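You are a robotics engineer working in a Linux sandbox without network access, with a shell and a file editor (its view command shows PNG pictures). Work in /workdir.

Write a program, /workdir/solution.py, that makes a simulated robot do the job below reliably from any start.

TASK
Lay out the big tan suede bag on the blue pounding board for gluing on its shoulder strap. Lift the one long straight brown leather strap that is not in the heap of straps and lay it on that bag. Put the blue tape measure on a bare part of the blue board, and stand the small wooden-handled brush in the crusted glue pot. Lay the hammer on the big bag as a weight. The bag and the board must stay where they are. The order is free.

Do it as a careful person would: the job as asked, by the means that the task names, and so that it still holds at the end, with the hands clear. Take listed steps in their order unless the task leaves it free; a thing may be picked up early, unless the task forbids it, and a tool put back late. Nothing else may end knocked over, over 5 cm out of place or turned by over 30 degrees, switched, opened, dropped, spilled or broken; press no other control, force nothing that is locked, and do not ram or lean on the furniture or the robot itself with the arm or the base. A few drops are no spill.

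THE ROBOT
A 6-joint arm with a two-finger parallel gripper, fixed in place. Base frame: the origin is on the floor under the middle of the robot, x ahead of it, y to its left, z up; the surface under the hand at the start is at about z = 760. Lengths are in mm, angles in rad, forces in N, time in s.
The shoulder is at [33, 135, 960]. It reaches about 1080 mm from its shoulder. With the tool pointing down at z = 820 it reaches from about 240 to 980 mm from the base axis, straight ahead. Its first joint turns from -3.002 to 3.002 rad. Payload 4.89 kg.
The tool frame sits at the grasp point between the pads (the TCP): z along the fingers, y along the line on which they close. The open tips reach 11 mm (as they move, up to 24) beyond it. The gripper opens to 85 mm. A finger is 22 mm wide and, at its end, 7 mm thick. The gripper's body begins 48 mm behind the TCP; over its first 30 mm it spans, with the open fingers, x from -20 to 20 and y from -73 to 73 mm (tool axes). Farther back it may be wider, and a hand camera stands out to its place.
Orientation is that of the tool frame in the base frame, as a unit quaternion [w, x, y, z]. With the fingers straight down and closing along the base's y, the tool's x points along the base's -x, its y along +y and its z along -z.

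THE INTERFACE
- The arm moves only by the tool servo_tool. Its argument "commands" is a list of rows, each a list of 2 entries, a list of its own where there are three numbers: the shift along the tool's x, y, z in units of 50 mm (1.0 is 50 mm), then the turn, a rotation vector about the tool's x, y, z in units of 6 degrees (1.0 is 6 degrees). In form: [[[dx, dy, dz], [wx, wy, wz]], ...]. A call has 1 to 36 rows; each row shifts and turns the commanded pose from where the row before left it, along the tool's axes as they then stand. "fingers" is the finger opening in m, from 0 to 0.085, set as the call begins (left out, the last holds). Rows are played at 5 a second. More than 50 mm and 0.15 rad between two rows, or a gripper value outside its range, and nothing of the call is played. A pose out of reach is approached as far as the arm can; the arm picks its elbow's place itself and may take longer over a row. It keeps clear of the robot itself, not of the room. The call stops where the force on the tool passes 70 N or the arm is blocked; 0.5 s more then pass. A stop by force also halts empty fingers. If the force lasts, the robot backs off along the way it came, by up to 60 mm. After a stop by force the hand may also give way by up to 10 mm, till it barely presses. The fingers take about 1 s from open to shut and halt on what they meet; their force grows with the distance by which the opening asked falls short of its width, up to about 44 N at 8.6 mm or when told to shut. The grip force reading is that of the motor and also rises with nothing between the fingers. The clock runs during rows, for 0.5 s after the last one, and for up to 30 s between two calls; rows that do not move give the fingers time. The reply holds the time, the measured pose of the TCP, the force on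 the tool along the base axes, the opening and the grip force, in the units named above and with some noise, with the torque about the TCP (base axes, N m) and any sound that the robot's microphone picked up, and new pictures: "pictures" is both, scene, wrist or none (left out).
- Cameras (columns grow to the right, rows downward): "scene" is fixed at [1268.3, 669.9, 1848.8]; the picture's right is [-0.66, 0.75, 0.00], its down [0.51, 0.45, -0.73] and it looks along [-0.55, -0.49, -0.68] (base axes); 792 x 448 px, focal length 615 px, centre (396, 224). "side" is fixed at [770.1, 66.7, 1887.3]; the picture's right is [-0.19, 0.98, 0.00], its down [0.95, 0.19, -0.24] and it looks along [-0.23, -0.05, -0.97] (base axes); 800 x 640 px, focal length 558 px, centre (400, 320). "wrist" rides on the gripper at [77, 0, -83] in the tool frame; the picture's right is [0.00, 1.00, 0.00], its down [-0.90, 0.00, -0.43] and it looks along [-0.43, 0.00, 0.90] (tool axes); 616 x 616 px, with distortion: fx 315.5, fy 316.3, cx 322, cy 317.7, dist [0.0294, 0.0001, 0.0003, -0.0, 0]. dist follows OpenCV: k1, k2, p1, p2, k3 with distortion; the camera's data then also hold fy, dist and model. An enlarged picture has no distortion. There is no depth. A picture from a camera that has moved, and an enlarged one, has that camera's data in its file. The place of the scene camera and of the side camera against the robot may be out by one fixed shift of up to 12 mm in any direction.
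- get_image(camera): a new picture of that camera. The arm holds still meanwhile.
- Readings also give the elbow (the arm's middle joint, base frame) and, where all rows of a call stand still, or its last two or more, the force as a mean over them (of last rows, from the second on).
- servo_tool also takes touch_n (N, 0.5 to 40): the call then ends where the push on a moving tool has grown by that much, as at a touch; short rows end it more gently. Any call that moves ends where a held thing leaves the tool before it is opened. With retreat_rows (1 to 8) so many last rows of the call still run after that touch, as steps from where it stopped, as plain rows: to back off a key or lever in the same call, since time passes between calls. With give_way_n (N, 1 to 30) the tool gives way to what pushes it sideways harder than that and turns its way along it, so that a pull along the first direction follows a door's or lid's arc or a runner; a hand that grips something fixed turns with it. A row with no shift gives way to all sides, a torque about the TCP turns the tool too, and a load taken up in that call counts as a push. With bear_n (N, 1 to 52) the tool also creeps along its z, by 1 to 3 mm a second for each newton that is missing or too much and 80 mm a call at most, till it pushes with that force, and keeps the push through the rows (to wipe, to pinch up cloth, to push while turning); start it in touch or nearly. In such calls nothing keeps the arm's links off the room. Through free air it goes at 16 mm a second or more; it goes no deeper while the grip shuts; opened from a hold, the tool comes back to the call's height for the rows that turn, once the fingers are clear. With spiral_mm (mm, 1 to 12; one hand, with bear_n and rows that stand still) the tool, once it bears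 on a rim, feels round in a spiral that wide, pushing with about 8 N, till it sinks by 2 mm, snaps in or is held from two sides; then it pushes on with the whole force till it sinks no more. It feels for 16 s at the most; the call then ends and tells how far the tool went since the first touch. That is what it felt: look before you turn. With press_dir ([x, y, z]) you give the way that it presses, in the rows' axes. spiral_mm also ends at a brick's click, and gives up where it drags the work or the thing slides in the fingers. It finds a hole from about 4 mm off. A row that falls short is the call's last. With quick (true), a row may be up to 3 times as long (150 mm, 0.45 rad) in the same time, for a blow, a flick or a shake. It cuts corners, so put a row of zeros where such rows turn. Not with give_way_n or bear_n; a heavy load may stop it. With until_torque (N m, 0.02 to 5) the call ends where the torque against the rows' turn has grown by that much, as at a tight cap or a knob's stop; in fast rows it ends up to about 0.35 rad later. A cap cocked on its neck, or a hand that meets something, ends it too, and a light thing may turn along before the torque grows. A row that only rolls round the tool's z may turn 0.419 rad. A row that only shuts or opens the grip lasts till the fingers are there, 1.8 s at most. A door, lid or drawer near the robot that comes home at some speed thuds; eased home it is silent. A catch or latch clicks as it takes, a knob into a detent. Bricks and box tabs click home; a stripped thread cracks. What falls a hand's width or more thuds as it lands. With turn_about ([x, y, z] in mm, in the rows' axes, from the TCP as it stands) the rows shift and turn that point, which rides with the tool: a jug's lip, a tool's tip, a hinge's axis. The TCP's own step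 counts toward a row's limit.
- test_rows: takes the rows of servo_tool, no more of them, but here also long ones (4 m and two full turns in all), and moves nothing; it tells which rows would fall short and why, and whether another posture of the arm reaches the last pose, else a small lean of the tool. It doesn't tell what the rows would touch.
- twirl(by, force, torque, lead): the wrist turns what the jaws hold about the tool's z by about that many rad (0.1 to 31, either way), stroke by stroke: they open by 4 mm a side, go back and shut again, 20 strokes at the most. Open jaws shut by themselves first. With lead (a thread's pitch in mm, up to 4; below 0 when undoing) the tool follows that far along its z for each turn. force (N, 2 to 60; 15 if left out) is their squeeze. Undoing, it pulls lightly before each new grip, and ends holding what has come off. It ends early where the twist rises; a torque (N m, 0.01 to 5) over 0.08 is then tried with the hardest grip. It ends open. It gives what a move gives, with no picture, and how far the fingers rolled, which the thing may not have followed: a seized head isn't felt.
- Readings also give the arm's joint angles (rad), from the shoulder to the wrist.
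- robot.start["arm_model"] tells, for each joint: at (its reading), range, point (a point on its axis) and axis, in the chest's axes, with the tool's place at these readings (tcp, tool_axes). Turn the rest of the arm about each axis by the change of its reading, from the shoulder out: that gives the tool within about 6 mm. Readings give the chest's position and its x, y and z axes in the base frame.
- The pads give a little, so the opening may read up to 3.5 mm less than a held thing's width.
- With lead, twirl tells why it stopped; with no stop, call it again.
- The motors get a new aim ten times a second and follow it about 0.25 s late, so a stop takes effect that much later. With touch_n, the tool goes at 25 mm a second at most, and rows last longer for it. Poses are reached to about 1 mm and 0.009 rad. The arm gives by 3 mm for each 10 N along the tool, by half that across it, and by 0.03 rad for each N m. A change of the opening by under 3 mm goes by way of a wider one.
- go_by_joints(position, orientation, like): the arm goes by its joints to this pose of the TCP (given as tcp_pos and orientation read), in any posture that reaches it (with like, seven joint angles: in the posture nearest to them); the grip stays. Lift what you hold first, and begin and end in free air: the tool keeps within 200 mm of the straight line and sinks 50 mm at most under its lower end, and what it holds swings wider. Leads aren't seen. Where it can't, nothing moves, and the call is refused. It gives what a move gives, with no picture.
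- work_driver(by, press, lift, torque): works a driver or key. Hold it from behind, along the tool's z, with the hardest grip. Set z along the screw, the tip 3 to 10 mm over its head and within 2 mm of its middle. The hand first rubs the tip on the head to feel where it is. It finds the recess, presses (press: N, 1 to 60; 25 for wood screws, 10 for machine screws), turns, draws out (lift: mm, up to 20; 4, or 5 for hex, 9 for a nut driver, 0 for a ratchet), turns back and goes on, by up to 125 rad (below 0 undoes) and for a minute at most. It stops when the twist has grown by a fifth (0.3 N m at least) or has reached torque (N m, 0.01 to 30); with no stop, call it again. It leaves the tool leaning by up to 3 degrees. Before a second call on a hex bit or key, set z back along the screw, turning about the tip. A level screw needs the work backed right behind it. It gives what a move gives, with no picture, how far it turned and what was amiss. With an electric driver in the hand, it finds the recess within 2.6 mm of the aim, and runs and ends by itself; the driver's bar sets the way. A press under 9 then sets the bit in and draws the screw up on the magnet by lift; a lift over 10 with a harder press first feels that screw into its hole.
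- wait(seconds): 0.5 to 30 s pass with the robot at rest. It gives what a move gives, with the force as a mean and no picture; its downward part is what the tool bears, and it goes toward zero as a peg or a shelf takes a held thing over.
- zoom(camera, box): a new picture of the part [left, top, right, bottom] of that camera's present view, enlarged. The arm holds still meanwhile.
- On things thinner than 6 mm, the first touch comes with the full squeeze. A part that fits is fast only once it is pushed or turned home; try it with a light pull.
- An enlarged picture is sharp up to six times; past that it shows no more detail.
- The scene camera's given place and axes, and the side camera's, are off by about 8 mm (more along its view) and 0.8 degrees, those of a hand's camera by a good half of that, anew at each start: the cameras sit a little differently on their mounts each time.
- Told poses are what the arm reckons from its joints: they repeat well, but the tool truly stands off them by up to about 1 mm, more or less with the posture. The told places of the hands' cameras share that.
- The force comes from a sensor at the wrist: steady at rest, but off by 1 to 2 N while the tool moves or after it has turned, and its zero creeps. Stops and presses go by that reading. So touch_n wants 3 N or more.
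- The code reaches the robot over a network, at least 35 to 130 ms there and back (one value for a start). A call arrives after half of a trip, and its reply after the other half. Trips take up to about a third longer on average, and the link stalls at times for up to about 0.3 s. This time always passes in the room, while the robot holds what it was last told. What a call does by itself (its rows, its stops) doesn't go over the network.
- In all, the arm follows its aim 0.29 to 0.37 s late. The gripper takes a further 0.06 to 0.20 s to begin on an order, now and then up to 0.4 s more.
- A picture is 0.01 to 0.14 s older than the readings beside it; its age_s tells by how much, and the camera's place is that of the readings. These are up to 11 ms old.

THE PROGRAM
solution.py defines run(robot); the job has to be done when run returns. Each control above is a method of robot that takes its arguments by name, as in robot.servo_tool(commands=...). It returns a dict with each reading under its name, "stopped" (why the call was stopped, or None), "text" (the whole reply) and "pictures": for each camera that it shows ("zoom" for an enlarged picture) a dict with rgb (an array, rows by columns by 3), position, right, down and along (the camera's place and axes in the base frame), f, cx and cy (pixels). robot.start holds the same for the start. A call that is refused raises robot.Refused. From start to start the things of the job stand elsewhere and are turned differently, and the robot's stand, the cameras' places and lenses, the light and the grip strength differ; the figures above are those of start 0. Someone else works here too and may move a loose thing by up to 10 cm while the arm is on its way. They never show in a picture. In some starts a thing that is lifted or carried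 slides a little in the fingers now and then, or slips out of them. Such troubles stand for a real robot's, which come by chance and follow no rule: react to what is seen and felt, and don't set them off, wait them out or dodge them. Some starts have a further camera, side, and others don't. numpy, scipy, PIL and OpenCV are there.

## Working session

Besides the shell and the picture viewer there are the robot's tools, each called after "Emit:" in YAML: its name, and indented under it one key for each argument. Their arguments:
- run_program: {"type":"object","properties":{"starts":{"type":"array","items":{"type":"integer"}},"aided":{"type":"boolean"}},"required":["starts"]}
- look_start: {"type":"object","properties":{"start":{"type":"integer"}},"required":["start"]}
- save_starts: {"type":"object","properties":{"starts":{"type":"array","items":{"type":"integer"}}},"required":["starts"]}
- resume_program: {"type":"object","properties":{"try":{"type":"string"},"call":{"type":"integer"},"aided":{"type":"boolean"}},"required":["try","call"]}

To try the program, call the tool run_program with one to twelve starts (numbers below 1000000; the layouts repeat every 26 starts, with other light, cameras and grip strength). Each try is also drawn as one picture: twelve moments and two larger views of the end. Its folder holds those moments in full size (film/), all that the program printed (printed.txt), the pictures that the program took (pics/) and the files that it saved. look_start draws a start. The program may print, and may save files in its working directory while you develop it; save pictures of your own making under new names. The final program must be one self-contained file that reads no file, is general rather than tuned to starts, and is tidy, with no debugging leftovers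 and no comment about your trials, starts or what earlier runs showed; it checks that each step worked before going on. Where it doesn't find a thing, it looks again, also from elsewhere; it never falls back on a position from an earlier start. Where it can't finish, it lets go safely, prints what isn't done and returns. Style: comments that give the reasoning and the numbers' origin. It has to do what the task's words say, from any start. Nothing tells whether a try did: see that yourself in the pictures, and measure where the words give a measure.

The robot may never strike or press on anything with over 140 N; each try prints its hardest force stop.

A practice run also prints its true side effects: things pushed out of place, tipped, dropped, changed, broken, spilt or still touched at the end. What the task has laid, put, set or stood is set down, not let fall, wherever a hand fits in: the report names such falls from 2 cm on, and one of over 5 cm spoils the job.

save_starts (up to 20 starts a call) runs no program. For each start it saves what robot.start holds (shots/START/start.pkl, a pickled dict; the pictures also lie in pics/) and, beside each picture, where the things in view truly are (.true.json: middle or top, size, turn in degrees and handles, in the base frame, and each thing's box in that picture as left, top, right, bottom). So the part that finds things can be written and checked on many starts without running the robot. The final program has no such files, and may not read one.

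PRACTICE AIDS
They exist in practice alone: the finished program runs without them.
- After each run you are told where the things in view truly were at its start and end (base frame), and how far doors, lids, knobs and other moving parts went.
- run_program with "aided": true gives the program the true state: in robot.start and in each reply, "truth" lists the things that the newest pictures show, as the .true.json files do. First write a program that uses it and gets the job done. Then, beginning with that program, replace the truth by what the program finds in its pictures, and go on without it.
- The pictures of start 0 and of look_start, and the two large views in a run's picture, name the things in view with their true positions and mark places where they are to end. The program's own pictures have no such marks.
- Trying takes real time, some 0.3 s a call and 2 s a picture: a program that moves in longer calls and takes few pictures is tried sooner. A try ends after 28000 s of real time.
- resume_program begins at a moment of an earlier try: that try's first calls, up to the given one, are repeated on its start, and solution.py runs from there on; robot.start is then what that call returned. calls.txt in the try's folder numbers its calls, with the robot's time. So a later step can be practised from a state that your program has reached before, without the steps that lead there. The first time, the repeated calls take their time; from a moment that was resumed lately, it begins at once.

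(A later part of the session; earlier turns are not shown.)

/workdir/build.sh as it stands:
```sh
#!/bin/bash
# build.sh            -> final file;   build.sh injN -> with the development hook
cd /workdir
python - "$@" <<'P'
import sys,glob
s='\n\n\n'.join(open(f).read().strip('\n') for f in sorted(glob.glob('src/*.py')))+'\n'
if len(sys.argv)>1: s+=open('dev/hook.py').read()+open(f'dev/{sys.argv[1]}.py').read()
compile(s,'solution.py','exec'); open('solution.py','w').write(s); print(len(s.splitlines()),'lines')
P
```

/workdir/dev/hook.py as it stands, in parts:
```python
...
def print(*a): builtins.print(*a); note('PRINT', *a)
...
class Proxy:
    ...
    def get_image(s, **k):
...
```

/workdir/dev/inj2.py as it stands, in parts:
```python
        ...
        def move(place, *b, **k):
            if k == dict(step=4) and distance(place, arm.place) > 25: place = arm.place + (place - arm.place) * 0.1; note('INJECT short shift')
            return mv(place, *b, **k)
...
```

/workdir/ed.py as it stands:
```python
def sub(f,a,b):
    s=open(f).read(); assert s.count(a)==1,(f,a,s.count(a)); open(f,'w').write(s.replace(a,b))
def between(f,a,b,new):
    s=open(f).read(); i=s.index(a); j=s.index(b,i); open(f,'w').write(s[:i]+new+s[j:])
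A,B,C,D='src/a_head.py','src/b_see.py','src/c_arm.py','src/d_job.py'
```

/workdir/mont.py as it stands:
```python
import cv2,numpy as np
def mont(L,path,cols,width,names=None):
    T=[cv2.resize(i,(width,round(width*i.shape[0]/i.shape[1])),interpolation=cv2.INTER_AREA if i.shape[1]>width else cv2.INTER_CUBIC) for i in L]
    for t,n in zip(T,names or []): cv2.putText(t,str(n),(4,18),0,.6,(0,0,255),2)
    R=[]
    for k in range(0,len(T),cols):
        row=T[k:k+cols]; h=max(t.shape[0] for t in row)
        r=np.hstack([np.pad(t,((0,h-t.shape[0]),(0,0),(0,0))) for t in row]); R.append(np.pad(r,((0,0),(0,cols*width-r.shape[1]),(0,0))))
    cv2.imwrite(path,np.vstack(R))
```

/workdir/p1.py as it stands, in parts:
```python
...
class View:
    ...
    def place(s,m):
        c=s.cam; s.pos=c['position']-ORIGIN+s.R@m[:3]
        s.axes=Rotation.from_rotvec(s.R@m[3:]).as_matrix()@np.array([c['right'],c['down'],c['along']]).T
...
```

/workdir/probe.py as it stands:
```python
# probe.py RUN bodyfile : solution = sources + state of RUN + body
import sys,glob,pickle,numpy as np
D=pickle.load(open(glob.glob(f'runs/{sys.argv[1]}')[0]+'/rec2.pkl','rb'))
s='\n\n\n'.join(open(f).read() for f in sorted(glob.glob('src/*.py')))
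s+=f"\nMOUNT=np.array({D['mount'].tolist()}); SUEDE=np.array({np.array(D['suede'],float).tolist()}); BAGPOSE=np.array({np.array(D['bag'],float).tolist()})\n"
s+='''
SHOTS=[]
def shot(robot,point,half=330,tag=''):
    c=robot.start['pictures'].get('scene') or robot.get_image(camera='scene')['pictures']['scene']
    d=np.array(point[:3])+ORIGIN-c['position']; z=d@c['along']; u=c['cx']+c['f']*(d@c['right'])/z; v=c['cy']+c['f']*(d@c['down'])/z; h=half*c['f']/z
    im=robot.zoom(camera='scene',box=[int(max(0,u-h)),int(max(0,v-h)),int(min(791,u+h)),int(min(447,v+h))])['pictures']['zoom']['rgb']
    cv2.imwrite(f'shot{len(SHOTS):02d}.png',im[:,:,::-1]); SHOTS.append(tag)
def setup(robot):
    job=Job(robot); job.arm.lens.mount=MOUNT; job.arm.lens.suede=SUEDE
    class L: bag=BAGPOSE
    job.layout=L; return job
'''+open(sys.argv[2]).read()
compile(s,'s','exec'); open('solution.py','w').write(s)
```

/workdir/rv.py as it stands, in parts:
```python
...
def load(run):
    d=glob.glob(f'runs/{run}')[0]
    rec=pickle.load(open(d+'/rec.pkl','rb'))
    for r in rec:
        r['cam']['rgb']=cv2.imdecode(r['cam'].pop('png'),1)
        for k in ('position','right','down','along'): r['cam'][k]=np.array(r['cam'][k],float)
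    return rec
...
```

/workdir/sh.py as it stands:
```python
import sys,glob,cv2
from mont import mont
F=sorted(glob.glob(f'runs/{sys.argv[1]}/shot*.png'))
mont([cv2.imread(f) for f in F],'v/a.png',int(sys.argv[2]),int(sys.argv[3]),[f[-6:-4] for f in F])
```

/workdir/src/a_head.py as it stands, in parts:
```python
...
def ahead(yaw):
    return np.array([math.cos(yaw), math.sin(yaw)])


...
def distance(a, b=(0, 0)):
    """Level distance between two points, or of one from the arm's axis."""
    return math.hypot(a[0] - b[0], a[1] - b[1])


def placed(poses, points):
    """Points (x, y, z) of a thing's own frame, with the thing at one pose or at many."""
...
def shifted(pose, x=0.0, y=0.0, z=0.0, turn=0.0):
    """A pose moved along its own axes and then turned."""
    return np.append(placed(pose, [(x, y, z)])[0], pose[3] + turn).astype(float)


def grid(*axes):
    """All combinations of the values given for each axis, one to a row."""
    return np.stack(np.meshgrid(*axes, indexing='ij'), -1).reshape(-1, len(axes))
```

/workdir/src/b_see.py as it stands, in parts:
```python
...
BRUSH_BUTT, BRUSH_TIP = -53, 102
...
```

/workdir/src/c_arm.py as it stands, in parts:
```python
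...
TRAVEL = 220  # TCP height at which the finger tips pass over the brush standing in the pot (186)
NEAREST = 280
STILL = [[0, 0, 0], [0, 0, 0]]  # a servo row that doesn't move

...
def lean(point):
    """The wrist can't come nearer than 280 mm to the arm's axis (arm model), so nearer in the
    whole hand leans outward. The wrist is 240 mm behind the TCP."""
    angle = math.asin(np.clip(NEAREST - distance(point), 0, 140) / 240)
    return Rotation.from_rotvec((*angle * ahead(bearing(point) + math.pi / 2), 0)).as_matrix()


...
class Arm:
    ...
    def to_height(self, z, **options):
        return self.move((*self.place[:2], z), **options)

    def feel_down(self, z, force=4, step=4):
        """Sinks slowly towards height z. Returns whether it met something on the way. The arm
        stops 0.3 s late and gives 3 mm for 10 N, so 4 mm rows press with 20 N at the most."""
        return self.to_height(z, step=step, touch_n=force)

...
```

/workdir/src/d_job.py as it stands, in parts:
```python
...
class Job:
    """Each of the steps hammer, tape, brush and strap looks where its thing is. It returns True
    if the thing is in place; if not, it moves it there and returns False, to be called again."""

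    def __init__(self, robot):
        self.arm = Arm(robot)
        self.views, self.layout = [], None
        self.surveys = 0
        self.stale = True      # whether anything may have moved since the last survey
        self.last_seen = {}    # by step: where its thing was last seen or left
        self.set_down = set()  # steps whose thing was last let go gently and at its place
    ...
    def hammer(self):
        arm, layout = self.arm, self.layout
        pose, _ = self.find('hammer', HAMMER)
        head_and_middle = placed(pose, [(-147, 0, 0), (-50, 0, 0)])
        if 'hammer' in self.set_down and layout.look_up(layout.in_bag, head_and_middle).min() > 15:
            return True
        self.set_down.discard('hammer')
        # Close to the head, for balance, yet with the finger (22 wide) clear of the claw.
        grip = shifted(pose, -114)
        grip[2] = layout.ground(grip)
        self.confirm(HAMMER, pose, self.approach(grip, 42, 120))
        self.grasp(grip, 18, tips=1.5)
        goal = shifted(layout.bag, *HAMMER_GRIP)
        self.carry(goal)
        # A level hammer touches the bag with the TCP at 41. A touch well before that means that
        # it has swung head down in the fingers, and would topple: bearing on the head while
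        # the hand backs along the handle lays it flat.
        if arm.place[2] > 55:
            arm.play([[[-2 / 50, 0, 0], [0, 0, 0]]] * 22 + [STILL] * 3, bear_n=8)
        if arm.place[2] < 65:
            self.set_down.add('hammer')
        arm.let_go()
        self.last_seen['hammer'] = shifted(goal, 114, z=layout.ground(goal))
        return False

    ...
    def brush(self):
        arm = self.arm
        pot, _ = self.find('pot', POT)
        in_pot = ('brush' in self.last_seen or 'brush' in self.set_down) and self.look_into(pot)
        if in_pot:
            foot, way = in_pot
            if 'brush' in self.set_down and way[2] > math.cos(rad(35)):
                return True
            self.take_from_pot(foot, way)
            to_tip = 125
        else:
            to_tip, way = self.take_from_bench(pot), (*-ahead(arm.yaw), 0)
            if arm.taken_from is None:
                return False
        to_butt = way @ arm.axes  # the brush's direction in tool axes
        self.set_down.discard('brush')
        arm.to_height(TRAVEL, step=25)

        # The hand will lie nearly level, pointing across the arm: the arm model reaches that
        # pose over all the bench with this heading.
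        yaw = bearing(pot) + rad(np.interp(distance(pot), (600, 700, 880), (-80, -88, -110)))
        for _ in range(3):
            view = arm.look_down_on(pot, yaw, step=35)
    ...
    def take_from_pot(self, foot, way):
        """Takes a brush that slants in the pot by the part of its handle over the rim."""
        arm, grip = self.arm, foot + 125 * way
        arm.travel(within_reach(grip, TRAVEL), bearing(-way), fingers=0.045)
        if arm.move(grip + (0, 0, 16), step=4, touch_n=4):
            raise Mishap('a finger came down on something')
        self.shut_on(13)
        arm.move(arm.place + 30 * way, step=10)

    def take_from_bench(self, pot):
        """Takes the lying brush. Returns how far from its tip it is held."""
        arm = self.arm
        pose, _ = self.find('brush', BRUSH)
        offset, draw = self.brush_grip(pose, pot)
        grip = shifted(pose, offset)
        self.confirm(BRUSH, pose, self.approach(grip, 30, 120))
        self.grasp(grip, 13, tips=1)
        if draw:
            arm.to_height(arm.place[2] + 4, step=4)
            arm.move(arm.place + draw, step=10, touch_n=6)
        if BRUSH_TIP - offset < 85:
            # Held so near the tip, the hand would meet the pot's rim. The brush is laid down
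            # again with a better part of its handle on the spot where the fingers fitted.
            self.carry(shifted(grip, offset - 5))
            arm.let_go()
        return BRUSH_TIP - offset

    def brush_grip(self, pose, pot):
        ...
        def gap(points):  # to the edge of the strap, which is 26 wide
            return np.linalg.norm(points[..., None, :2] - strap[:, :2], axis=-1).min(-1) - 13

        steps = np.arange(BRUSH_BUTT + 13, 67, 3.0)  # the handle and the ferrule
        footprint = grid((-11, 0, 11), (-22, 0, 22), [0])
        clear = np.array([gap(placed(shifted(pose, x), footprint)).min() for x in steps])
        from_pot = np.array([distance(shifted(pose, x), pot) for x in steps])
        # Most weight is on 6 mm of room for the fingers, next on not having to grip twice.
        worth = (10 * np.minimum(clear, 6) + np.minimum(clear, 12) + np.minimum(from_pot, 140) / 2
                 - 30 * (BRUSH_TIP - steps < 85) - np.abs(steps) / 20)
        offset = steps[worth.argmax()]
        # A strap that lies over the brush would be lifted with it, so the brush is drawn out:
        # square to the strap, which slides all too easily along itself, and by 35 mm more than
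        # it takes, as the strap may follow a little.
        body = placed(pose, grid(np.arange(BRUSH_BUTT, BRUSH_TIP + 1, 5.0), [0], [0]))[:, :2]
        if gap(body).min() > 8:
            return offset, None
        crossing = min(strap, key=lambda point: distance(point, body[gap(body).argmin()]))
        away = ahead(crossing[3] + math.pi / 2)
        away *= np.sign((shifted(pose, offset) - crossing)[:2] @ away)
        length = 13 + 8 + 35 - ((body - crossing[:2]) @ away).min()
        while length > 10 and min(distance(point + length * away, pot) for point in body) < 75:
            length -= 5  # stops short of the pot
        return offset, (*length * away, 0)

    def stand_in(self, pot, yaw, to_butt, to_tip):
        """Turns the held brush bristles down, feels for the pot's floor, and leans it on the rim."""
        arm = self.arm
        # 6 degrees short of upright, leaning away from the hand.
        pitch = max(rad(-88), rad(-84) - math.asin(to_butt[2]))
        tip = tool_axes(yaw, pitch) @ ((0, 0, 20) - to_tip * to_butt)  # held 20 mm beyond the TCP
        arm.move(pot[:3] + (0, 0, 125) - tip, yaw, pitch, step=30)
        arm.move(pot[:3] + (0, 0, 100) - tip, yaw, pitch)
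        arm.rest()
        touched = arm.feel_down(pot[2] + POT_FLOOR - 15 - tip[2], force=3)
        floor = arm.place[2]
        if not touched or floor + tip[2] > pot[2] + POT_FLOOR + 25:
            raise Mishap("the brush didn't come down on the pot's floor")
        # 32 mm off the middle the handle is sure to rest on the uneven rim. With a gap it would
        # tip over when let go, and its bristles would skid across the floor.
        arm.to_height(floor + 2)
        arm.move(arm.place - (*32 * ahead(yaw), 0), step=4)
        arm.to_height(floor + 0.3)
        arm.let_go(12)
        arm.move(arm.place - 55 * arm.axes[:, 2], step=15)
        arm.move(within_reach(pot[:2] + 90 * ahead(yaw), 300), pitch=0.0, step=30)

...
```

View /workdir/v/a.png

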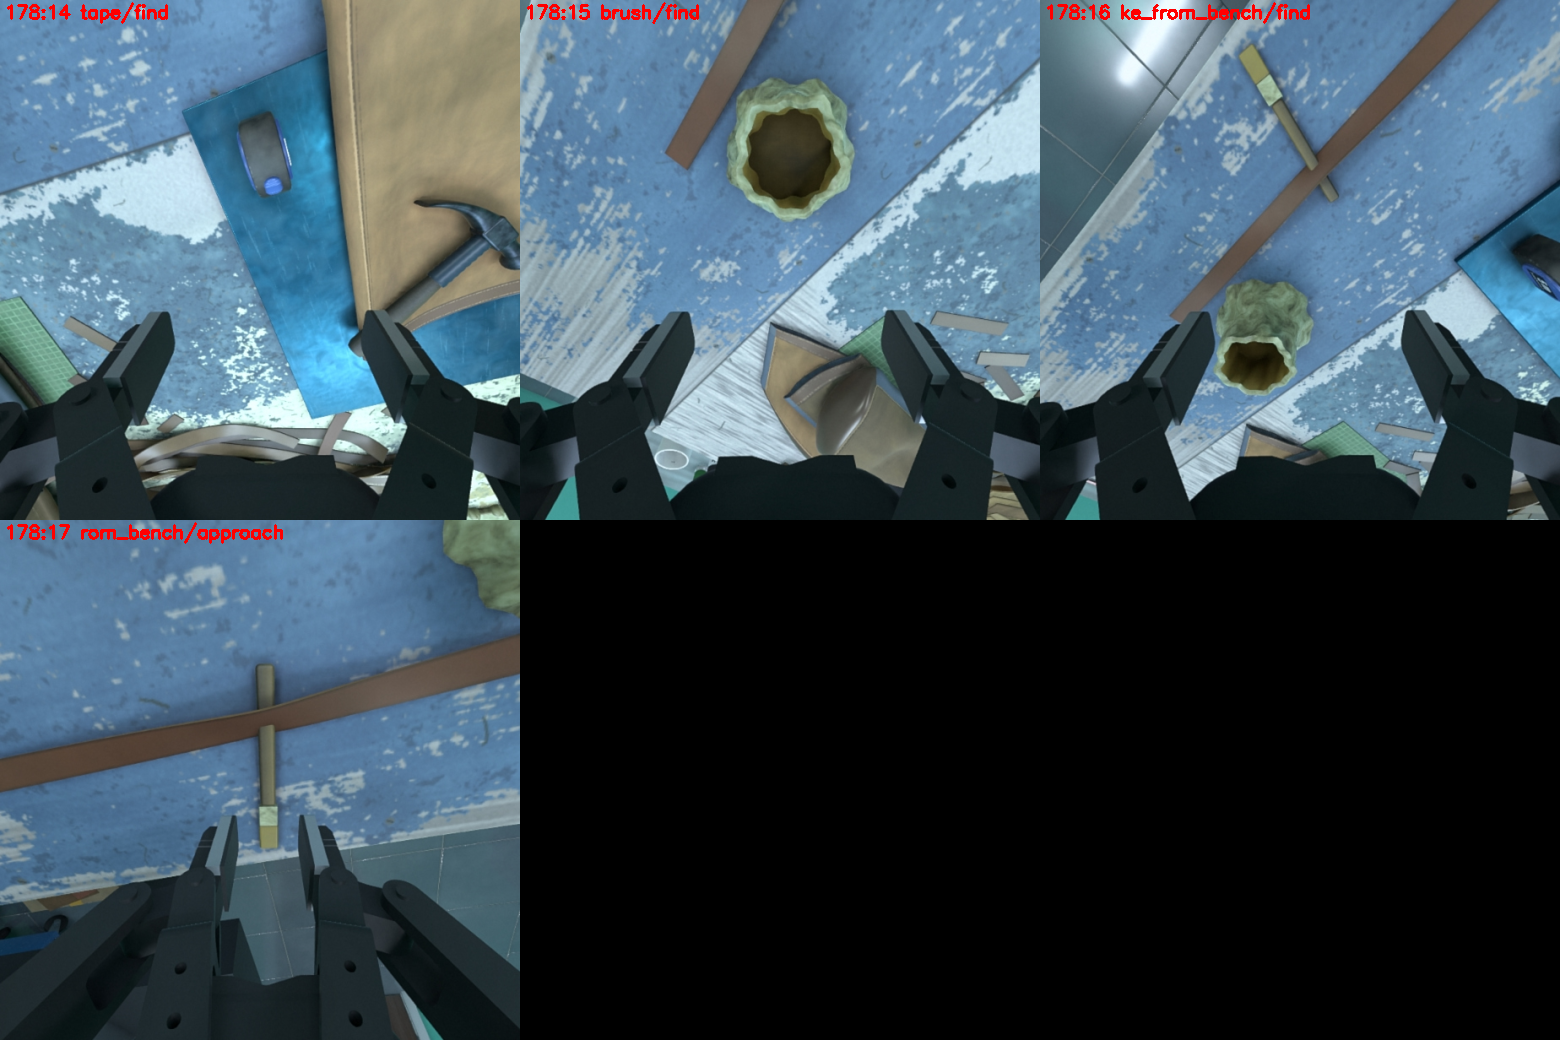

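```bash
cd /workdir && grep -n "brush_grip" -A14 runs/025_start178/log.txt | head -40 | cut -c1-200; grep -n "brush_grip" -A14 runs/023_start152/log.txt | head -20 | cut -c1-200
cat > dev/p_free.py <<'E'
def run(robot):
    job=setup(robot); arm=job.arm; arm.taken_from=np.append(arm.place,arm.yaw); k=[0]
    def pic(tag):
        r=robot.get_image(camera='wrist'); T={t['name']:t for t in r['truth']}; s=T.get('long shoulder strap',{})
        print(tag,arm.place.round(),s.get('centre'),s.get('top_z'),s.get('lies_open'))
        cv2.imwrite(f'shot{k[0]:02d}.png',r['pictures']['wrist']['rgb'][0:500,60:560,::-1]); k[0]+=1
    here=lambda:np.append(arm.place,arm.yaw)
    pic('start')
    arm.to_height(arm.place[2]+4,step=4)
    for i in range(4):
        arm.move(shifted(here(),30),step=10); pic('drawn')
    arm.to_height(70,step=20); pic('70')
E
python probe.py 025_start178 dev/p_free.py
```

```text
104:   brush_grip 17.0 [-89. -12.   0.]
105-  77 rows19 [ 305.9 -293.2  220.2] F [0.3, -0.9, 0.9] Tq [0.16, 0.02, -0.13] w 30.0 t 131.7 {'fingers': 0.03} 
106-  78 rows3 [ 305.4 -292.9  119.5] F [0.3, -0.3, 0.5] Tq [0.07, 0.02, -0.1] w 30.0 t 132.9  
107-  79 rows2 [ 305.4 -292.9  119.9] F [0.1, -0.6, 0.8] Tq [0.11, -0.01, -0.11] w 30.0 t 134.0  
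108-  pic 17 brush/take_from_bench/approach ([301.0, -291.0, 4.0], 170.0, 1, None)
109-   fit BRUSH r30 0.72 [ 323.5 -295.5    0. ] 170 err [-22.9   0.5  -0.4]
110-  81 rows1 [ 305.4 -292.9  119.8] F [0.6, -0.8, 0.6] Tq [0.14, 0.06, -0.11] w 30.0 t 135.1  
111-  82 rows23 [ 306.  -292.6   32.5] F [0.3, -0.8, 0.1] Tq [0.09, 0.05, 0.0] w 30.0 t 140.3 {'touch_n': 4} 
112-  83 rows8 [ 306.  -292.7   23.7] F [-0.9, 1.2, 0.6] Tq [-0.12, -0.12, -0.01] w 30.0 t 142.3 {'touch_n': 4} stopped in row 7: the force on the tool changed by as much as was asked; the commanded p
113-  84 rows1 [ 306.3 -292.7   28.2] F [0.1, 0.5, -0.4] Tq [-0.08, 0.02, -0.02] w 30.0 t 143.2  
114-  85 rows1 [ 306.2 -293.    25.8] F [-0.4, 0.8, 0.1] Tq [-0.13, -0.05, 0.0] w 30.0 t 144.0  
115-  86 rows3 [ 306.1 -293.1   25.8] F [0.0, 0.4, -0.2] Tq [-0.06, 0.0, -0.01] w 12.9 t 145.7 {'fingers': 0.0} 
116-  87 rows1 [ 306.1 -293.3   29.1] F [-0.7, 0.4, -0.3] Tq [-0.07, -0.08, -0.01] w 12.9 t 146.5  
117-  88 rows9 [ 216.9 -305.2   29. ] F [0.2, 0.3, -0.1] Tq [-0.01, 0.03, 0.02] w 12.9 t 150.7 {'touch_n': 6} 
118-  89 rows8 [ 217.3 -304.6  219.9] F [0.3, -0.3, -1.0] Tq [0.04, 0.08, 0.01] w 12.9 t 153.0  
--
153:   brush_grip 17.0 [-88. -12.   0.]
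154-  112 rows19 [ 305.9 -294.5  219.5] F [-0.1, 0.3, -0.5] Tq [-0.05, -0.02, -0.01] w 30.9 t 201.6 {'fingers': 0.03} 
155-  113 rows3 [ 305.  -293.4  120.4] F [0.1, -0.3, -0.7] Tq [0.03, 0.01, 0.01] w 30.9 t 202.9  
156-  114 rows2 [ 305.  -293.4  120.7] F [0.2, -0.1, -0.8] Tq [0.01, 0.03, 0.01] w 30.9 t 203.9  
157-  pic 23 brush/take_from_bench/approach ([301.0, -292.0, 4.0], 169.0, 1, None)
158-   fit BRUSH r30 0.72 [ 323.5 -297.5    0. ] 169 err [-23.1   1.1  -0.2]
159-  116 rows1 [ 306.4 -295.4  120.7] F [-0.5, -0.2, -0.6] Tq [0.03, -0.06, -0.01] w 30.9 t 205.0  
160-  117 rows23 [ 306.4 -295.3   31.1] F [0.6, -0.6, 0.1] Tq [0.07, 0.07, 0.03] w 30.9 t 210.2 {'touch_n': 4} 
161-  118 rows7 [ 305.5 -294.8   23.7] F [-0.1, 0.6, 1.6] Tq [-0.06, 0.0, -0.01] w 30.9 t 212.0 {'touch_n': 4} stopped in row 6: the force on the tool changed by as much as was asked; the commanded po
162-  119 rows1 [ 305.5 -294.7   28.2] F [-0.3, 0.5, -0.2] Tq [-0.07, -0.03, -0.02] w 30.9 t 212.9  
163-  120 rows1 [ 305.7 -294.4   25.6] F [0.0, 1.0, 0.4] Tq [-0.13, 0.0, -0.03] w 30.9 t 213.7  
164-  121 rows3 [ 305.7 -294.4   25.7] F [0.4, 0.7, 0.0] Tq [-0.08, 0.06, -0.02] w 13.2 t 215.5 {'fingers': 0.0} 
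165-  122 rows1 [ 305.7 -294.6   29.2] F [0.1, 0.2, -0.3] Tq [-0.02, 0.03, -0.03] w 13.2 t 216.4  
166-  123 rows9 [ 216.5 -307.5   29.6] F [0.7, -0.2, 0.6] Tq [0.03, 0.05, 0.02] w 12.9 t 220.6 {'touch_n': 6} 
167-  124 rows8 [ 216.5 -307.5  220.4] F [-1.0, -0.2, 0.0] Tq [0.04, -0.13, 0.0] w 12.9 t 222.9  
--
202:   brush_grip 17.0 [-88. -12.   0.]
203-  147 rows19 [ 306.  -294.3  219. ] F [-0.7, -0.2, -0.4] Tq [0.05, -0.1, -0.02] w 30.3 t 271.1 {'fingers': 0.03} 
204-  148 rows3 [ 305.9 -294.9  119.7] F [-0.3, -0.6, 0.0] Tq [0.09, -0.04, -0.01] w 30.3 t 272.4  
205-  149 rows2 [ 306.  -294.9  120.2] F [0.0, -0.2, 0.0] Tq [0.03, 0.0, -0.01] w 30.3 t 273.4  
206-  pic 29 brush/take_from_bench/approach ([301.0, -293.0, 4.0], 169.0, 0, None)
207-   fit BRUSH r30 0.72 [ 323.5 -297.5    0. ] 169 err [-22.9   0.1  -0.5]
208-  151 rows1 [ 305.9 -293.6  120.1] F [-0.6, -0.1, -0.8] Tq [0.02, -0.1, -0.01] w 30.3 t 274.5  
209-  152 rows23 [ 305.4 -293.9   30.1] F [-0.2, -0.2, 1.0] Tq [0.02, -0.04, 0.02] w 30.3 t 279.7 {'touch_n': 4} 
111:   brush_grip (np.float64(17.0), np.float64(85.0))
112-  83 rows19 [ 308.8 -289.8  219.7] F [2.9, 3.2, 0.9] Tq [-0.38, 0.45, 0.13] w 30.4 t 150.2 {'fingers': 0.03} 
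113-  84 rows3 [ 309.1 -290.8  120.4] F [2.7, 3.9, 1.2] Tq [-0.47, 0.41, 0.12] w 30.4 t 151.5  
114-  85 rows2 [ 309.1 -290.8  120.6] F [2.4, 4.3, 1.1] Tq [-0.53, 0.35, 0.13] w 30.4 t 152.6  
115-  pic 19 brush/_take/take_from_bench/approach ([301.0, -291.0, 4.0], 170.0, 1, None)
116-   fit BRUSH r30 0.59 [ 326.  -294.5    0. ] 170 err [-25.2  -0.9  -0.4]
117-  87 rows1 [ 309.1 -290.8  120.5] F [2.2, 4.0, 0.8] Tq [-0.48, 0.33, 0.14] w 30.4 t 153.8  
118-  88 rows23 [ 308.3 -291.1   30.2] F [-0.3, -0.2, 0.4] Tq [0.0, -0.01, -0.02] w 30.4 t 159.2 {'touch_n': 4} 
119-  89 rows6 [ 308.2 -290.1   22.9] F [0.3, -0.5, 0.8] Tq [0.1, 0.05, 0.01] w 30.4 t 161.0 {'touch_n': 4} stopped in row 6: the force on the tool changed by as much as was asked; the commanded pos
120-  90 rows1 [ 308.2 -290.1   28.4] F [0.1, 0.8, -0.9] Tq [-0.1, 0.02, 0.0] w 30.4 t 161.9  
121-  91 rows1 [ 308.4 -290.    23.9] F [0.3, 0.1, -0.4] Tq [-0.02, 0.06, 0.01] w 30.4 t 162.8  
122-  92 rows3 [ 308.4 -290.    24. ] F [0.5, 0.1, -0.8] Tq [-0.03, 0.09, 0.01] w 12.9 t 164.7 {'fingers': 0.0} 
123-  93 rows1 [ 308.2 -290.2   28.1] F [0.9, 0.3, -0.6] Tq [-0.04, 0.16, 0.0] w 12.9 t 165.7  
124-  94 rows9 [ 225.1 -275.6   28.1] F [0.6, -0.4, -0.3] Tq [0.09, 0.08, 0.02] w 12.9 t 169.8 {'touch_n': 6} 
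125-  95 rows8 [ 224.7 -275.3  219.9] F [-0.3, 0.7, -0.6] Tq [-0.09, -0.05, 0.0] w 12.9 t 172.1  
```

Emit:
resume_program:
  try: "025_start178"
  call: 86
  aided: true

```text
start 178: the program ran to its end; ended at 153 s after 12 calls; force stops 0; side effects: glue brush is still touched; picture: runs/027_start178/film.png
truly, at the start (base frame, mm): long shoulder strap middle [401.0, -251.0, 764.0], its own corners [[378.0, 68.0, 761.0], [401.0, -571.0, 761.0], [427.0, -570.0, 761.0], [404.0, 69.0, 761.0]], 100% lying open; suede shoulder bag middle [754.0, 112.0, 788.0]; tape measure middle [323.0, -32.0, 793.0], turned 49.0 degrees; pounding board top [825.0, 35.0, 770.0], turned -87.0 degrees; glue brush middle [361.0, -291.0, 764.0], turned 170.0 degrees; crusted glue pot middle [498.0, -485.0, 801.0], turned 95.0 degrees; cobbler's hammer middle [685.0, -508.0, 774.0], turned -90.0 degrees
truly, at the end (base frame, mm): long shoulder strap middle [386.0, -247.0, 761.0], its own corners [[371.0, 73.0, 761.0], [377.0, -567.0, 761.0], [403.0, -567.0, 761.0], [397.0, 73.0, 761.0]], 100% lying open; suede shoulder bag middle [754.0, 112.0, 786.0]; tape measure middle [657.0, -177.0, 803.0], turned 1.0 degrees; pounding board top [825.0, 35.0, 770.0], turned -87.0 degrees; glue brush middle [242.0, -269.0, 809.0], turned 169.0 degrees; crusted glue pot middle [498.0, -485.0, 801.0], turned 95.0 degrees; cobbler's hammer middle [844.0, -48.0, 793.0], turned -55.0 degrees
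start [ 306. -293.   26.] [401.0, -252.0, 764.0] 777.0 1.0
drawn [ 277. -287.   30.] [397.0, -249.0, 764.0] 781.0 1.0
drawn [ 247. -281.   29.] [394.0, -249.0, 763.0] 782.0 1.0
drawn [ 218. -276.   29.] [386.0, -247.0, 761.0] 761.0 1.0
drawn [ 188. -271.   30.] [386.0, -247.0, 761.0] 761.0 1.0
70 [ 188. -270.   71.] [386.0, -247.0, 761.0] 761.0 1.0
```

```bash
cd /workdir && python - <<'E'
import json,glob,numpy as np,math
for s in range(26):
    T={}
    for f in glob.glob(f'shots/{s}/**/*.true.json',recursive=True):
        d=json.load(open(f))
        for t in (d if isinstance(d,list) else d.get('things',d.get('truth',[]))): T[t['name']]=t
    b=T.get('glue brush'); st=T.get('long shoulder strap')
    if not b or not st: print(s,'?',list(T)); continue
    k=[k for k in st if 'corner' in k][0]; c=np.array(st[k])[:,:2]
    a0=(c[0]+c[3])/2; a1=(c[1]+c[2])/2; u=(a1-a0)/np.linalg.norm(a1-a0); n=np.array([-u[1],u[0]])
    y=math.radians(b['yaw']); w=np.array([math.cos(y),math.sin(y)]); m=np.array(b['centre'][:2])
    butt=m-77*w; tip=m+78*w
    db,dt=(butt-a0)@n,(tip-a0)@n
    if min(abs(db),abs(dt))<35 or db*dt<0:
        print(s,'butt off',round(db),'tip off',round(dt),'angle',round(math.degrees(math.asin(abs(w@n)))),'along',round((m-a0)@u),'brush z',b['centre'][2],'tilt',b.get('tilt'),'strap top',st.get('top_z'))
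E
```

```text
0 butt off -56 tip off 98 angle 84 along 256 brush z 766.0 tilt 6 strap top 765.0
5 butt off 4 tip off 126 angle 52 along 182 brush z 763.0 tilt 0 strap top 768.0
6 butt off -16 tip off 96 angle 47 along 188 brush z 763.0 tilt 0 strap top 769.0
7 butt off -135 tip off 4 angle 64 along 240 brush z 767.0 tilt 39 strap top 774.0
12 butt off -113 tip off -10 angle 42 along 222 brush z 763.0 tilt 0 strap top 768.0
13 butt off -15 tip off -133 angle 50 along 215 brush z 763.0 tilt 0 strap top 768.0
14 butt off -18 tip off -172 angle 86 along 35 brush z 763.0 tilt 0 strap top 761.0
18 butt off 19 tip off -79 angle 39 along 279 brush z 765.0 tilt 2 strap top 761.0
22 butt off -32 tip off 119 angle 78 along 281 brush z 764.0 tilt 1 strap top 777.0
24 butt off -64 tip off -8 angle 21 along 213 brush z 765.0 tilt 11 strap top 775.0
25 butt off -144 tip off 10 angle 85 along 253 brush z 764.0 tilt 1 strap top 761.0
```

```bash
cd /workdir && python sh.py 027_start178 6 260 && cp v/a.png v/b.png && sed -i 's/arm.move(shifted(here(),30),step=10)/arm.move(shifted(here(),30,-5),step=10)/' dev/p_free.py && python probe.py 025_start178 dev/p_free.py
```

```text
(no output)
```

Emit:
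resume_program:
  try: "025_start178"
  call: 86
  aided: true

```text
start 178: the program ran to its end; ended at 154 s after 12 calls; force stops 0; side effects: glue brush is still touched; picture: runs/028_start178/film.png
truly, at the start (base frame, mm): long shoulder strap middle [401.0, -251.0, 764.0], its own corners [[378.0, 68.0, 761.0], [401.0, -571.0, 761.0], [427.0, -570.0, 761.0], [404.0, 69.0, 761.0]], 100% lying open; suede shoulder bag middle [754.0, 112.0, 788.0]; tape measure middle [323.0, -32.0, 793.0], turned 49.0 degrees; pounding board top [825.0, 35.0, 770.0], turned -87.0 degrees; glue brush middle [361.0, -291.0, 764.0], turned 170.0 degrees; crusted glue pot middle [498.0, -485.0, 801.0], turned 95.0 degrees; cobbler's hammer middle [685.0, -508.0, 774.0], turned -90.0 degrees
truly, at the end (base frame, mm): long shoulder strap middle [382.0, -233.0, 761.0], its own corners [[372.0, 87.0, 761.0], [364.0, -553.0, 761.0], [390.0, -554.0, 761.0], [398.0, 86.0, 761.0]], 100% lying open; suede shoulder bag middle [754.0, 112.0, 786.0]; tape measure middle [657.0, -177.0, 803.0], turned 1.0 degrees; pounding board top [825.0, 35.0, 770.0], turned -87.0 degrees; glue brush middle [246.0, -249.0, 809.0], turned 169.0 degrees; crusted glue pot middle [498.0, -485.0, 801.0], turned 95.0 degrees; cobbler's hammer middle [844.0, -48.0, 793.0], turned -55.0 degrees
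start [ 306. -293.   26.] [401.0, -252.0, 764.0] 777.0 1.0
drawn [ 277. -282.   30.] [397.0, -246.0, 764.0] 782.0 1.0
drawn [ 249. -271.   30.] [392.0, -241.0, 763.0] 782.0 1.0
drawn [ 220. -261.   30.] [382.0, -233.0, 761.0] 761.0 1.0
drawn [ 192. -250.   30.] [382.0, -233.0, 761.0] 761.0 1.0
70 [ 192. -250.   70.] [382.0, -233.0, 761.0] 761.0 1.0
```

```bash
cd /workdir && sed -i 's/shifted(here(),30,-5)/shifted(here(),30,9)/' dev/p_free.py && python probe.py 025_start178 dev/p_free.py
```

```text
(no output)
```

Emit:
resume_program:
  try: "025_start178"
  call: 86
  aided: true

```text
start 178: the program ran to its end; ended at 154 s after 12 calls; force stops 0; side effects: glue brush is still touched; picture: runs/029_start178/film.png
truly, at the start (base frame, mm): long shoulder strap middle [401.0, -251.0, 764.0], its own corners [[378.0, 68.0, 761.0], [401.0, -571.0, 761.0], [427.0, -570.0, 761.0], [404.0, 69.0, 761.0]], 100% lying open; suede shoulder bag middle [754.0, 112.0, 788.0]; tape measure middle [323.0, -32.0, 793.0], turned 49.0 degrees; pounding board top [825.0, 35.0, 770.0], turned -87.0 degrees; glue brush middle [361.0, -291.0, 764.0], turned 170.0 degrees; crusted glue pot middle [498.0, -485.0, 801.0], turned 95.0 degrees; cobbler's hammer middle [685.0, -508.0, 774.0], turned -90.0 degrees
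truly, at the end (base frame, mm): long shoulder strap middle [365.0, -272.0, 769.0], its own corners [[394.0, 41.0, 761.0], [414.0, -575.0, 760.0], [409.0, -578.0, 786.0], [420.0, 35.0, 761.0]], 76% lying open; suede shoulder bag middle [754.0, 112.0, 786.0]; tape measure middle [657.0, -177.0, 803.0], turned 1.0 degrees; pounding board top [825.0, 35.0, 770.0], turned -87.0 degrees; glue brush middle [236.0, -304.0, 808.0], turned 169.0 degrees; crusted glue pot middle [498.0, -485.0, 801.0], turned 95.0 degrees; cobbler's hammer middle [844.0, -48.0, 793.0], turned -55.0 degrees
start [ 306. -293.   26.] [401.0, -252.0, 764.0] 777.0 1.0
drawn [ 275. -295.   30.] [393.0, -255.0, 763.0] 782.0 1.0
drawn [ 244. -298.   30.] [388.0, -261.0, 764.0] 786.0 1.0
drawn [ 213. -302.   30.] [379.0, -266.0, 766.0] 790.0 1.0
drawn [ 181. -305.   30.] [366.0, -271.0, 769.0] 787.0 0.7
70 [ 181. -305.   70.] [365.0, -272.0, 769.0] 787.0 0.76
```

```bash
cd /workdir && python - <<'E'
import glob,cv2
from mont import mont
F=[f for r in ('027','028','029') for f in sorted(glob.glob(f'runs/{r}_start178/shot*.png'))]
mont([cv2.imread(f) for f in F],'v/a.png',6,260,[f[5:8]+':'+f[-6:-4] for f in F])
E
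```

```text
(no output)
```

View /workdir/v/a.png

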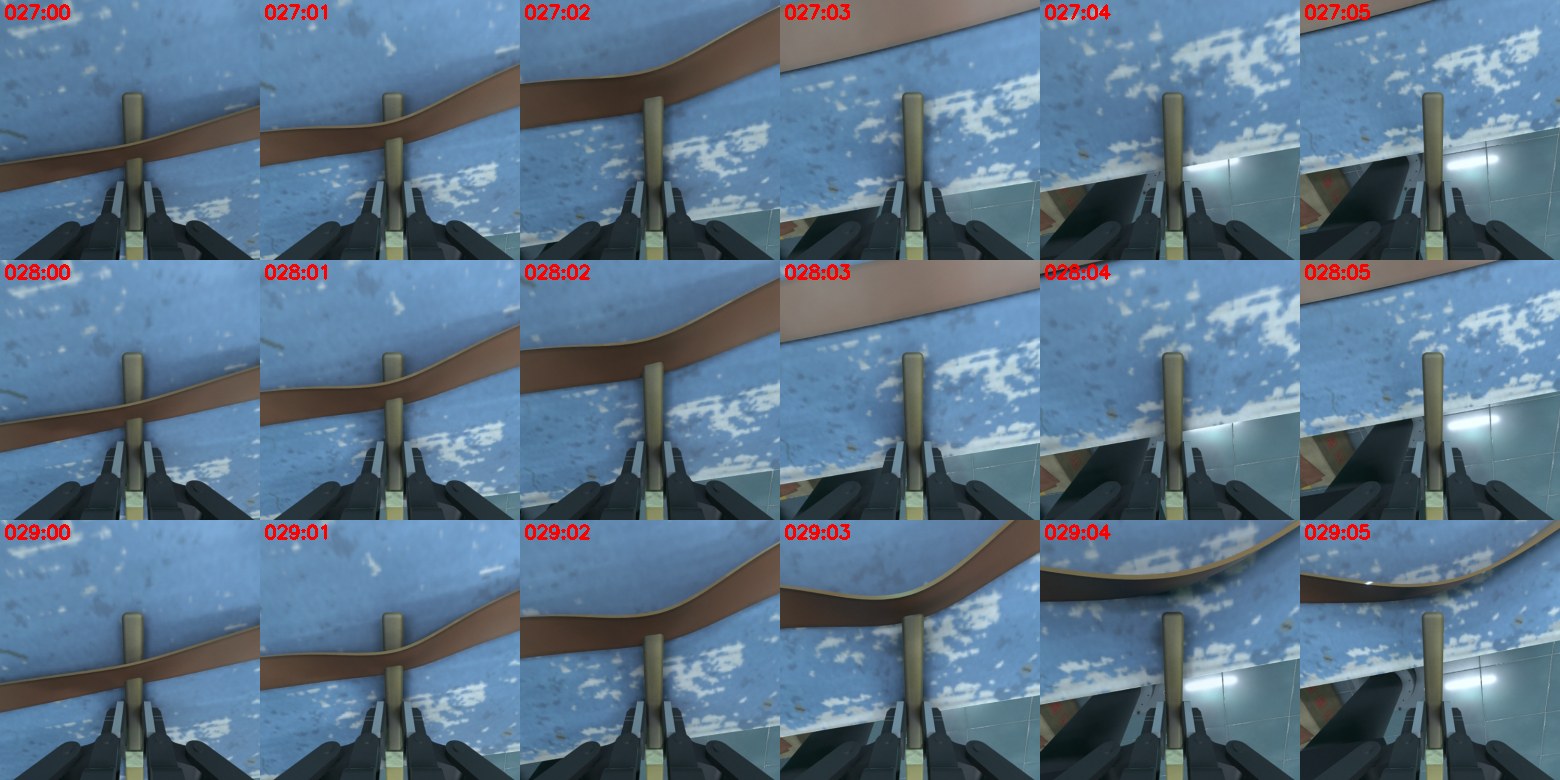

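```bash
cd /workdir && sed -i 's/arm.to_height(arm.place\[2\]+4,step=4)/pass/' dev/p_free.py && python probe.py 025_start178 dev/p_free.py
```

```text
(no output)
```

Emit:
resume_program:
  try: "025_start178"
  call: 86
  aided: true

```text
start 178: the program ran to its end; ended at 153 s after 11 calls; force stops 0; side effects: glue brush is still touched; picture: runs/030_start178/film.png
truly, at the start (base frame, mm): long shoulder strap middle [401.0, -251.0, 764.0], its own corners [[378.0, 68.0, 761.0], [401.0, -571.0, 761.0], [427.0, -570.0, 761.0], [404.0, 69.0, 761.0]], 100% lying open; suede shoulder bag middle [754.0, 112.0, 788.0]; tape measure middle [323.0, -32.0, 793.0], turned 49.0 degrees; pounding board top [825.0, 35.0, 770.0], turned -87.0 degrees; glue brush middle [361.0, -291.0, 764.0], turned 170.0 degrees; crusted glue pot middle [498.0, -485.0, 801.0], turned 95.0 degrees; cobbler's hammer middle [685.0, -508.0, 774.0], turned -90.0 degrees
truly, at the end (base frame, mm): long shoulder strap middle [378.0, -266.0, 761.0], its own corners [[367.0, 53.0, 761.0], [360.0, -586.0, 761.0], [386.0, -587.0, 761.0], [393.0, 54.0, 761.0]], 100% lying open; suede shoulder bag middle [754.0, 112.0, 786.0]; tape measure middle [657.0, -177.0, 803.0], turned 1.0 degrees; pounding board top [825.0, 35.0, 770.0], turned -87.0 degrees; glue brush middle [236.0, -304.0, 809.0], turned 169.0 degrees; crusted glue pot middle [498.0, -485.0, 801.0], turned 95.0 degrees; cobbler's hammer middle [844.0, -48.0, 793.0], turned -55.0 degrees
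start [ 306. -293.   26.] [401.0, -252.0, 764.0] 777.0 1.0
drawn [ 276. -296.   26.] [391.0, -256.0, 763.0] 779.0 1.0
drawn [ 244. -298.   26.] [385.0, -263.0, 763.0] 779.0 1.0
drawn [ 213. -302.   26.] [378.0, -266.0, 761.0] 761.0 1.0
drawn [ 181. -305.   26.] [378.0, -266.0, 761.0] 761.0 1.0
70 [ 182. -305.   70.] [378.0, -266.0, 761.0] 761.0 1.0
```

```bash
cd /workdir && sed -i 's/for i in range(4)/for i in range(1)/; s/shifted(here(),30,9),step=10/shifted(here(),110,33),step=45/' dev/p_free.py && python probe.py 025_start178 dev/p_free.py
```

```text
(no output)
```

Emit:
resume_program:
  try: "025_start178"
  call: 86
  aided: true

```text
start 178: the program ran to its end; ended at 148 s after 5 calls; force stops 0; side effects: glue brush is still touched; picture: runs/031_start178/film.png
truly, at the start (base frame, mm): long shoulder strap middle [401.0, -251.0, 764.0], its own corners [[378.0, 68.0, 761.0], [401.0, -571.0, 761.0], [427.0, -570.0, 761.0], [404.0, 69.0, 761.0]], 100% lying open; suede shoulder bag middle [754.0, 112.0, 788.0]; tape measure middle [323.0, -32.0, 793.0], turned 49.0 degrees; pounding board top [825.0, 35.0, 770.0], turned -87.0 degrees; glue brush middle [361.0, -291.0, 764.0], turned 170.0 degrees; crusted glue pot middle [498.0, -485.0, 801.0], turned 95.0 degrees; cobbler's hammer middle [685.0, -508.0, 774.0], turned -90.0 degrees
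truly, at the end (base frame, mm): long shoulder strap middle [350.0, -274.0, 761.0], its own corners [[366.0, 46.0, 761.0], [308.0, -592.0, 761.0], [334.0, -594.0, 761.0], [392.0, 43.0, 761.0]], 100% lying open; suede shoulder bag middle [754.0, 112.0, 786.0]; tape measure middle [657.0, -177.0, 803.0], turned 1.0 degrees; pounding board top [825.0, 35.0, 770.0], turned -87.0 degrees; glue brush middle [246.0, -303.0, 809.0], turned 169.0 degrees; crusted glue pot middle [498.0, -485.0, 801.0], turned 95.0 degrees; cobbler's hammer middle [844.0, -48.0, 793.0], turned -55.0 degrees
start [ 306. -293.   26.] [401.0, -252.0, 764.0] 777.0 1.0
drawn [ 192. -304.   26.] [350.0, -274.0, 764.0] 783.0 1.0
70 [ 192. -304.   70.] [350.0, -274.0, 761.0] 761.0 1.0
```

```bash
cd /workdir && sed -i 's/^    pass$/    arm.to_height(arm.place[2]+2,step=4)/; s/for i in range(1)/for i in range(4)/; s/shifted(here(),110,33),step=45/shifted(here(),30,9),step=2.5/' dev/p_free.py && python probe.py 025_start178 dev/p_free.py
```

```text
(no output)
```

Emit:
resume_program:
  try: "025_start178"
  call: 86
  aided: true

```text
start 178: the program ran to its end; ended at 161 s after 12 calls; force stops 0; side effects: glue brush is still touched; picture: runs/032_start178/film.png
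truly, at the start (base frame, mm): long shoulder strap middle [401.0, -251.0, 764.0], its own corners [[378.0, 68.0, 761.0], [401.0, -571.0, 761.0], [427.0, -570.0, 761.0], [404.0, 69.0, 761.0]], 100% lying open; suede shoulder bag middle [754.0, 112.0, 788.0]; tape measure middle [323.0, -32.0, 793.0], turned 49.0 degrees; pounding board top [825.0, 35.0, 770.0], turned -87.0 degrees; glue brush middle [361.0, -291.0, 764.0], turned 170.0 degrees; crusted glue pot middle [498.0, -485.0, 801.0], turned 95.0 degrees; cobbler's hammer middle [685.0, -508.0, 774.0], turned -90.0 degrees
truly, at the end (base frame, mm): long shoulder strap middle [380.0, -267.0, 761.0], its own corners [[369.0, 53.0, 761.0], [369.0, -587.0, 761.0], [395.0, -587.0, 761.0], [395.0, 53.0, 761.0]], 100% lying open; suede shoulder bag middle [754.0, 112.0, 786.0]; tape measure middle [657.0, -177.0, 803.0], turned 1.0 degrees; pounding board top [825.0, 35.0, 770.0], turned -87.0 degrees; glue brush middle [236.0, -305.0, 808.0], turned 169.0 degrees; crusted glue pot middle [498.0, -485.0, 801.0], turned 95.0 degrees; cobbler's hammer middle [844.0, -48.0, 793.0], turned -55.0 degrees
start [ 306. -293.   26.] [401.0, -252.0, 764.0] 777.0 1.0
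drawn [ 275. -296.   28.] [392.0, -256.0, 763.0] 780.0 1.0
drawn [ 244. -299.   27.] [387.0, -264.0, 763.0] 780.0 1.0
drawn [ 213. -303.   27.] [380.0, -267.0, 761.0] 761.0 1.0
drawn [ 182. -306.   28.] [380.0, -267.0, 761.0] 761.0 1.0
70 [ 182. -306.   70.] [380.0, -267.0, 761.0] 761.0 1.0
```

```bash
cd /workdir && python - <<'E'
from ed import *
between(D,"        # A strap that lies over the brush would be lifted","    def stand_in(",'''        body = placed(pose, grid(np.arange(BRUSH_BUTT, BRUSH_TIP + 1, 5.0), [0], [0]))[:, :2]
        if gap(body).min() > 8:
            return offset, None
        # A strap that lies over the brush would be lifted with it, so the brush is drawn out.
        # If only an end is caught, it goes square to the strap, which slides all too easily
        # along itself. If it reaches right across, it goes lengthwise, so as not to jam.
        crossing = min(strap, key=lambda point: distance(point, body[gap(body).argmin()]))
        square = ahead(crossing[3] + math.pi / 2)
        square *= np.sign((shifted(pose, offset) - crossing)[:2] @ square)
        overlap = 13 - ((body - crossing[:2]) @ square).min()
        way = ahead(pose[3]) * np.sign(ahead(pose[3]) @ square) if overlap > 30 else square
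        length = min(150, overlap / (way @ square) + 55)  # the strap may follow by some 25 mm
        while length > 10 and min(distance(point + length * way, pot) for point in body) < 75:
            length -= 5  # stops short of the pot
        return offset, (*length * way, 0)

''')
sub(D,'''            arm.to_height(arm.place[2] + 4, step=4)
            arm.move(arm.place + draw, step=10, touch_n=6)
''','''            # Slowly and barely off the bench: otherwise the strap is dragged up on its edge.
            arm.to_height(arm.place[2] + 2)
            arm.move(arm.place + draw, step=3, touch_n=6)
''')
sub(D,'''        # the hand backs along the handle lays it flat.
        if arm.place[2] > 55:
''','''        # the hand backs 44 mm along the handle lays it flat. The head has to go ahead for that.
        if arm.place[2] > 55:
            arm.to_height(arm.place[2] + 15, step=10)
            arm.move(shifted(goal, -35, z=arm.place[2]), step=10)
            arm.feel_down(goal[2])
''')
sub(D,'''            self.take_from_pot(foot, way)
            to_tip = 125
        else:
            to_tip, way = self.take_from_bench(pot), (*-ahead(arm.yaw), 0)
            if arm.taken_from is None:
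                return False
''','''            to_tip = self.take_from_pot(foot, way)
        else:
            to_tip = self.take_from_bench(pot)
            if arm.taken_from is None:  # it was only laid ready for a better grip
                return False
            way = np.append(-ahead(arm.yaw), 0)
''')
sub(D,'''        """Takes a brush that slants in the pot by the part of its handle over the rim."""
        arm, grip = self.arm, foot + 125 * way
''','''        """Takes a brush that slants in the pot by the part of its handle over the rim.
        Returns how far from its tip it is held."""
        arm, to_tip = self.arm, 125
        grip = foot + to_tip * way
''')
sub(D,'''        arm.move(arm.place + 30 * way, step=10)
''','''        arm.move(arm.place + 30 * way, step=10)
        return to_tip
''')
sub(D,'''    """Each of the steps hammer, tape, brush and strap looks where its thing is. It returns True
    if the thing is in place; if not, it moves it there and returns False, to be called again."""''','''    """The steps hammer, tape, brush and strap each begin by looking where their thing is. A step
    returns True if it is in place; if not, it moves it there and returns False, to be called
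    again. So no step counts as done before a picture has shown it."""''')
sub(C,"NEAREST = 280\n","NEAREST = 280  # the wrist can't come nearer than this to the arm's axis (arm model)\n")
sub(C,'''    """The wrist can't come nearer than 280 mm to the arm's axis (arm model), so nearer in the
    whole hand leans outward. The wrist is 240 mm behind the TCP."""''','''    """How the whole hand must lean to reach a point that is too near the arm's axis for the
    wrist, which is 240 mm behind the TCP."""''')
E
./build.sh inj0
```

```text
1068 lines
```

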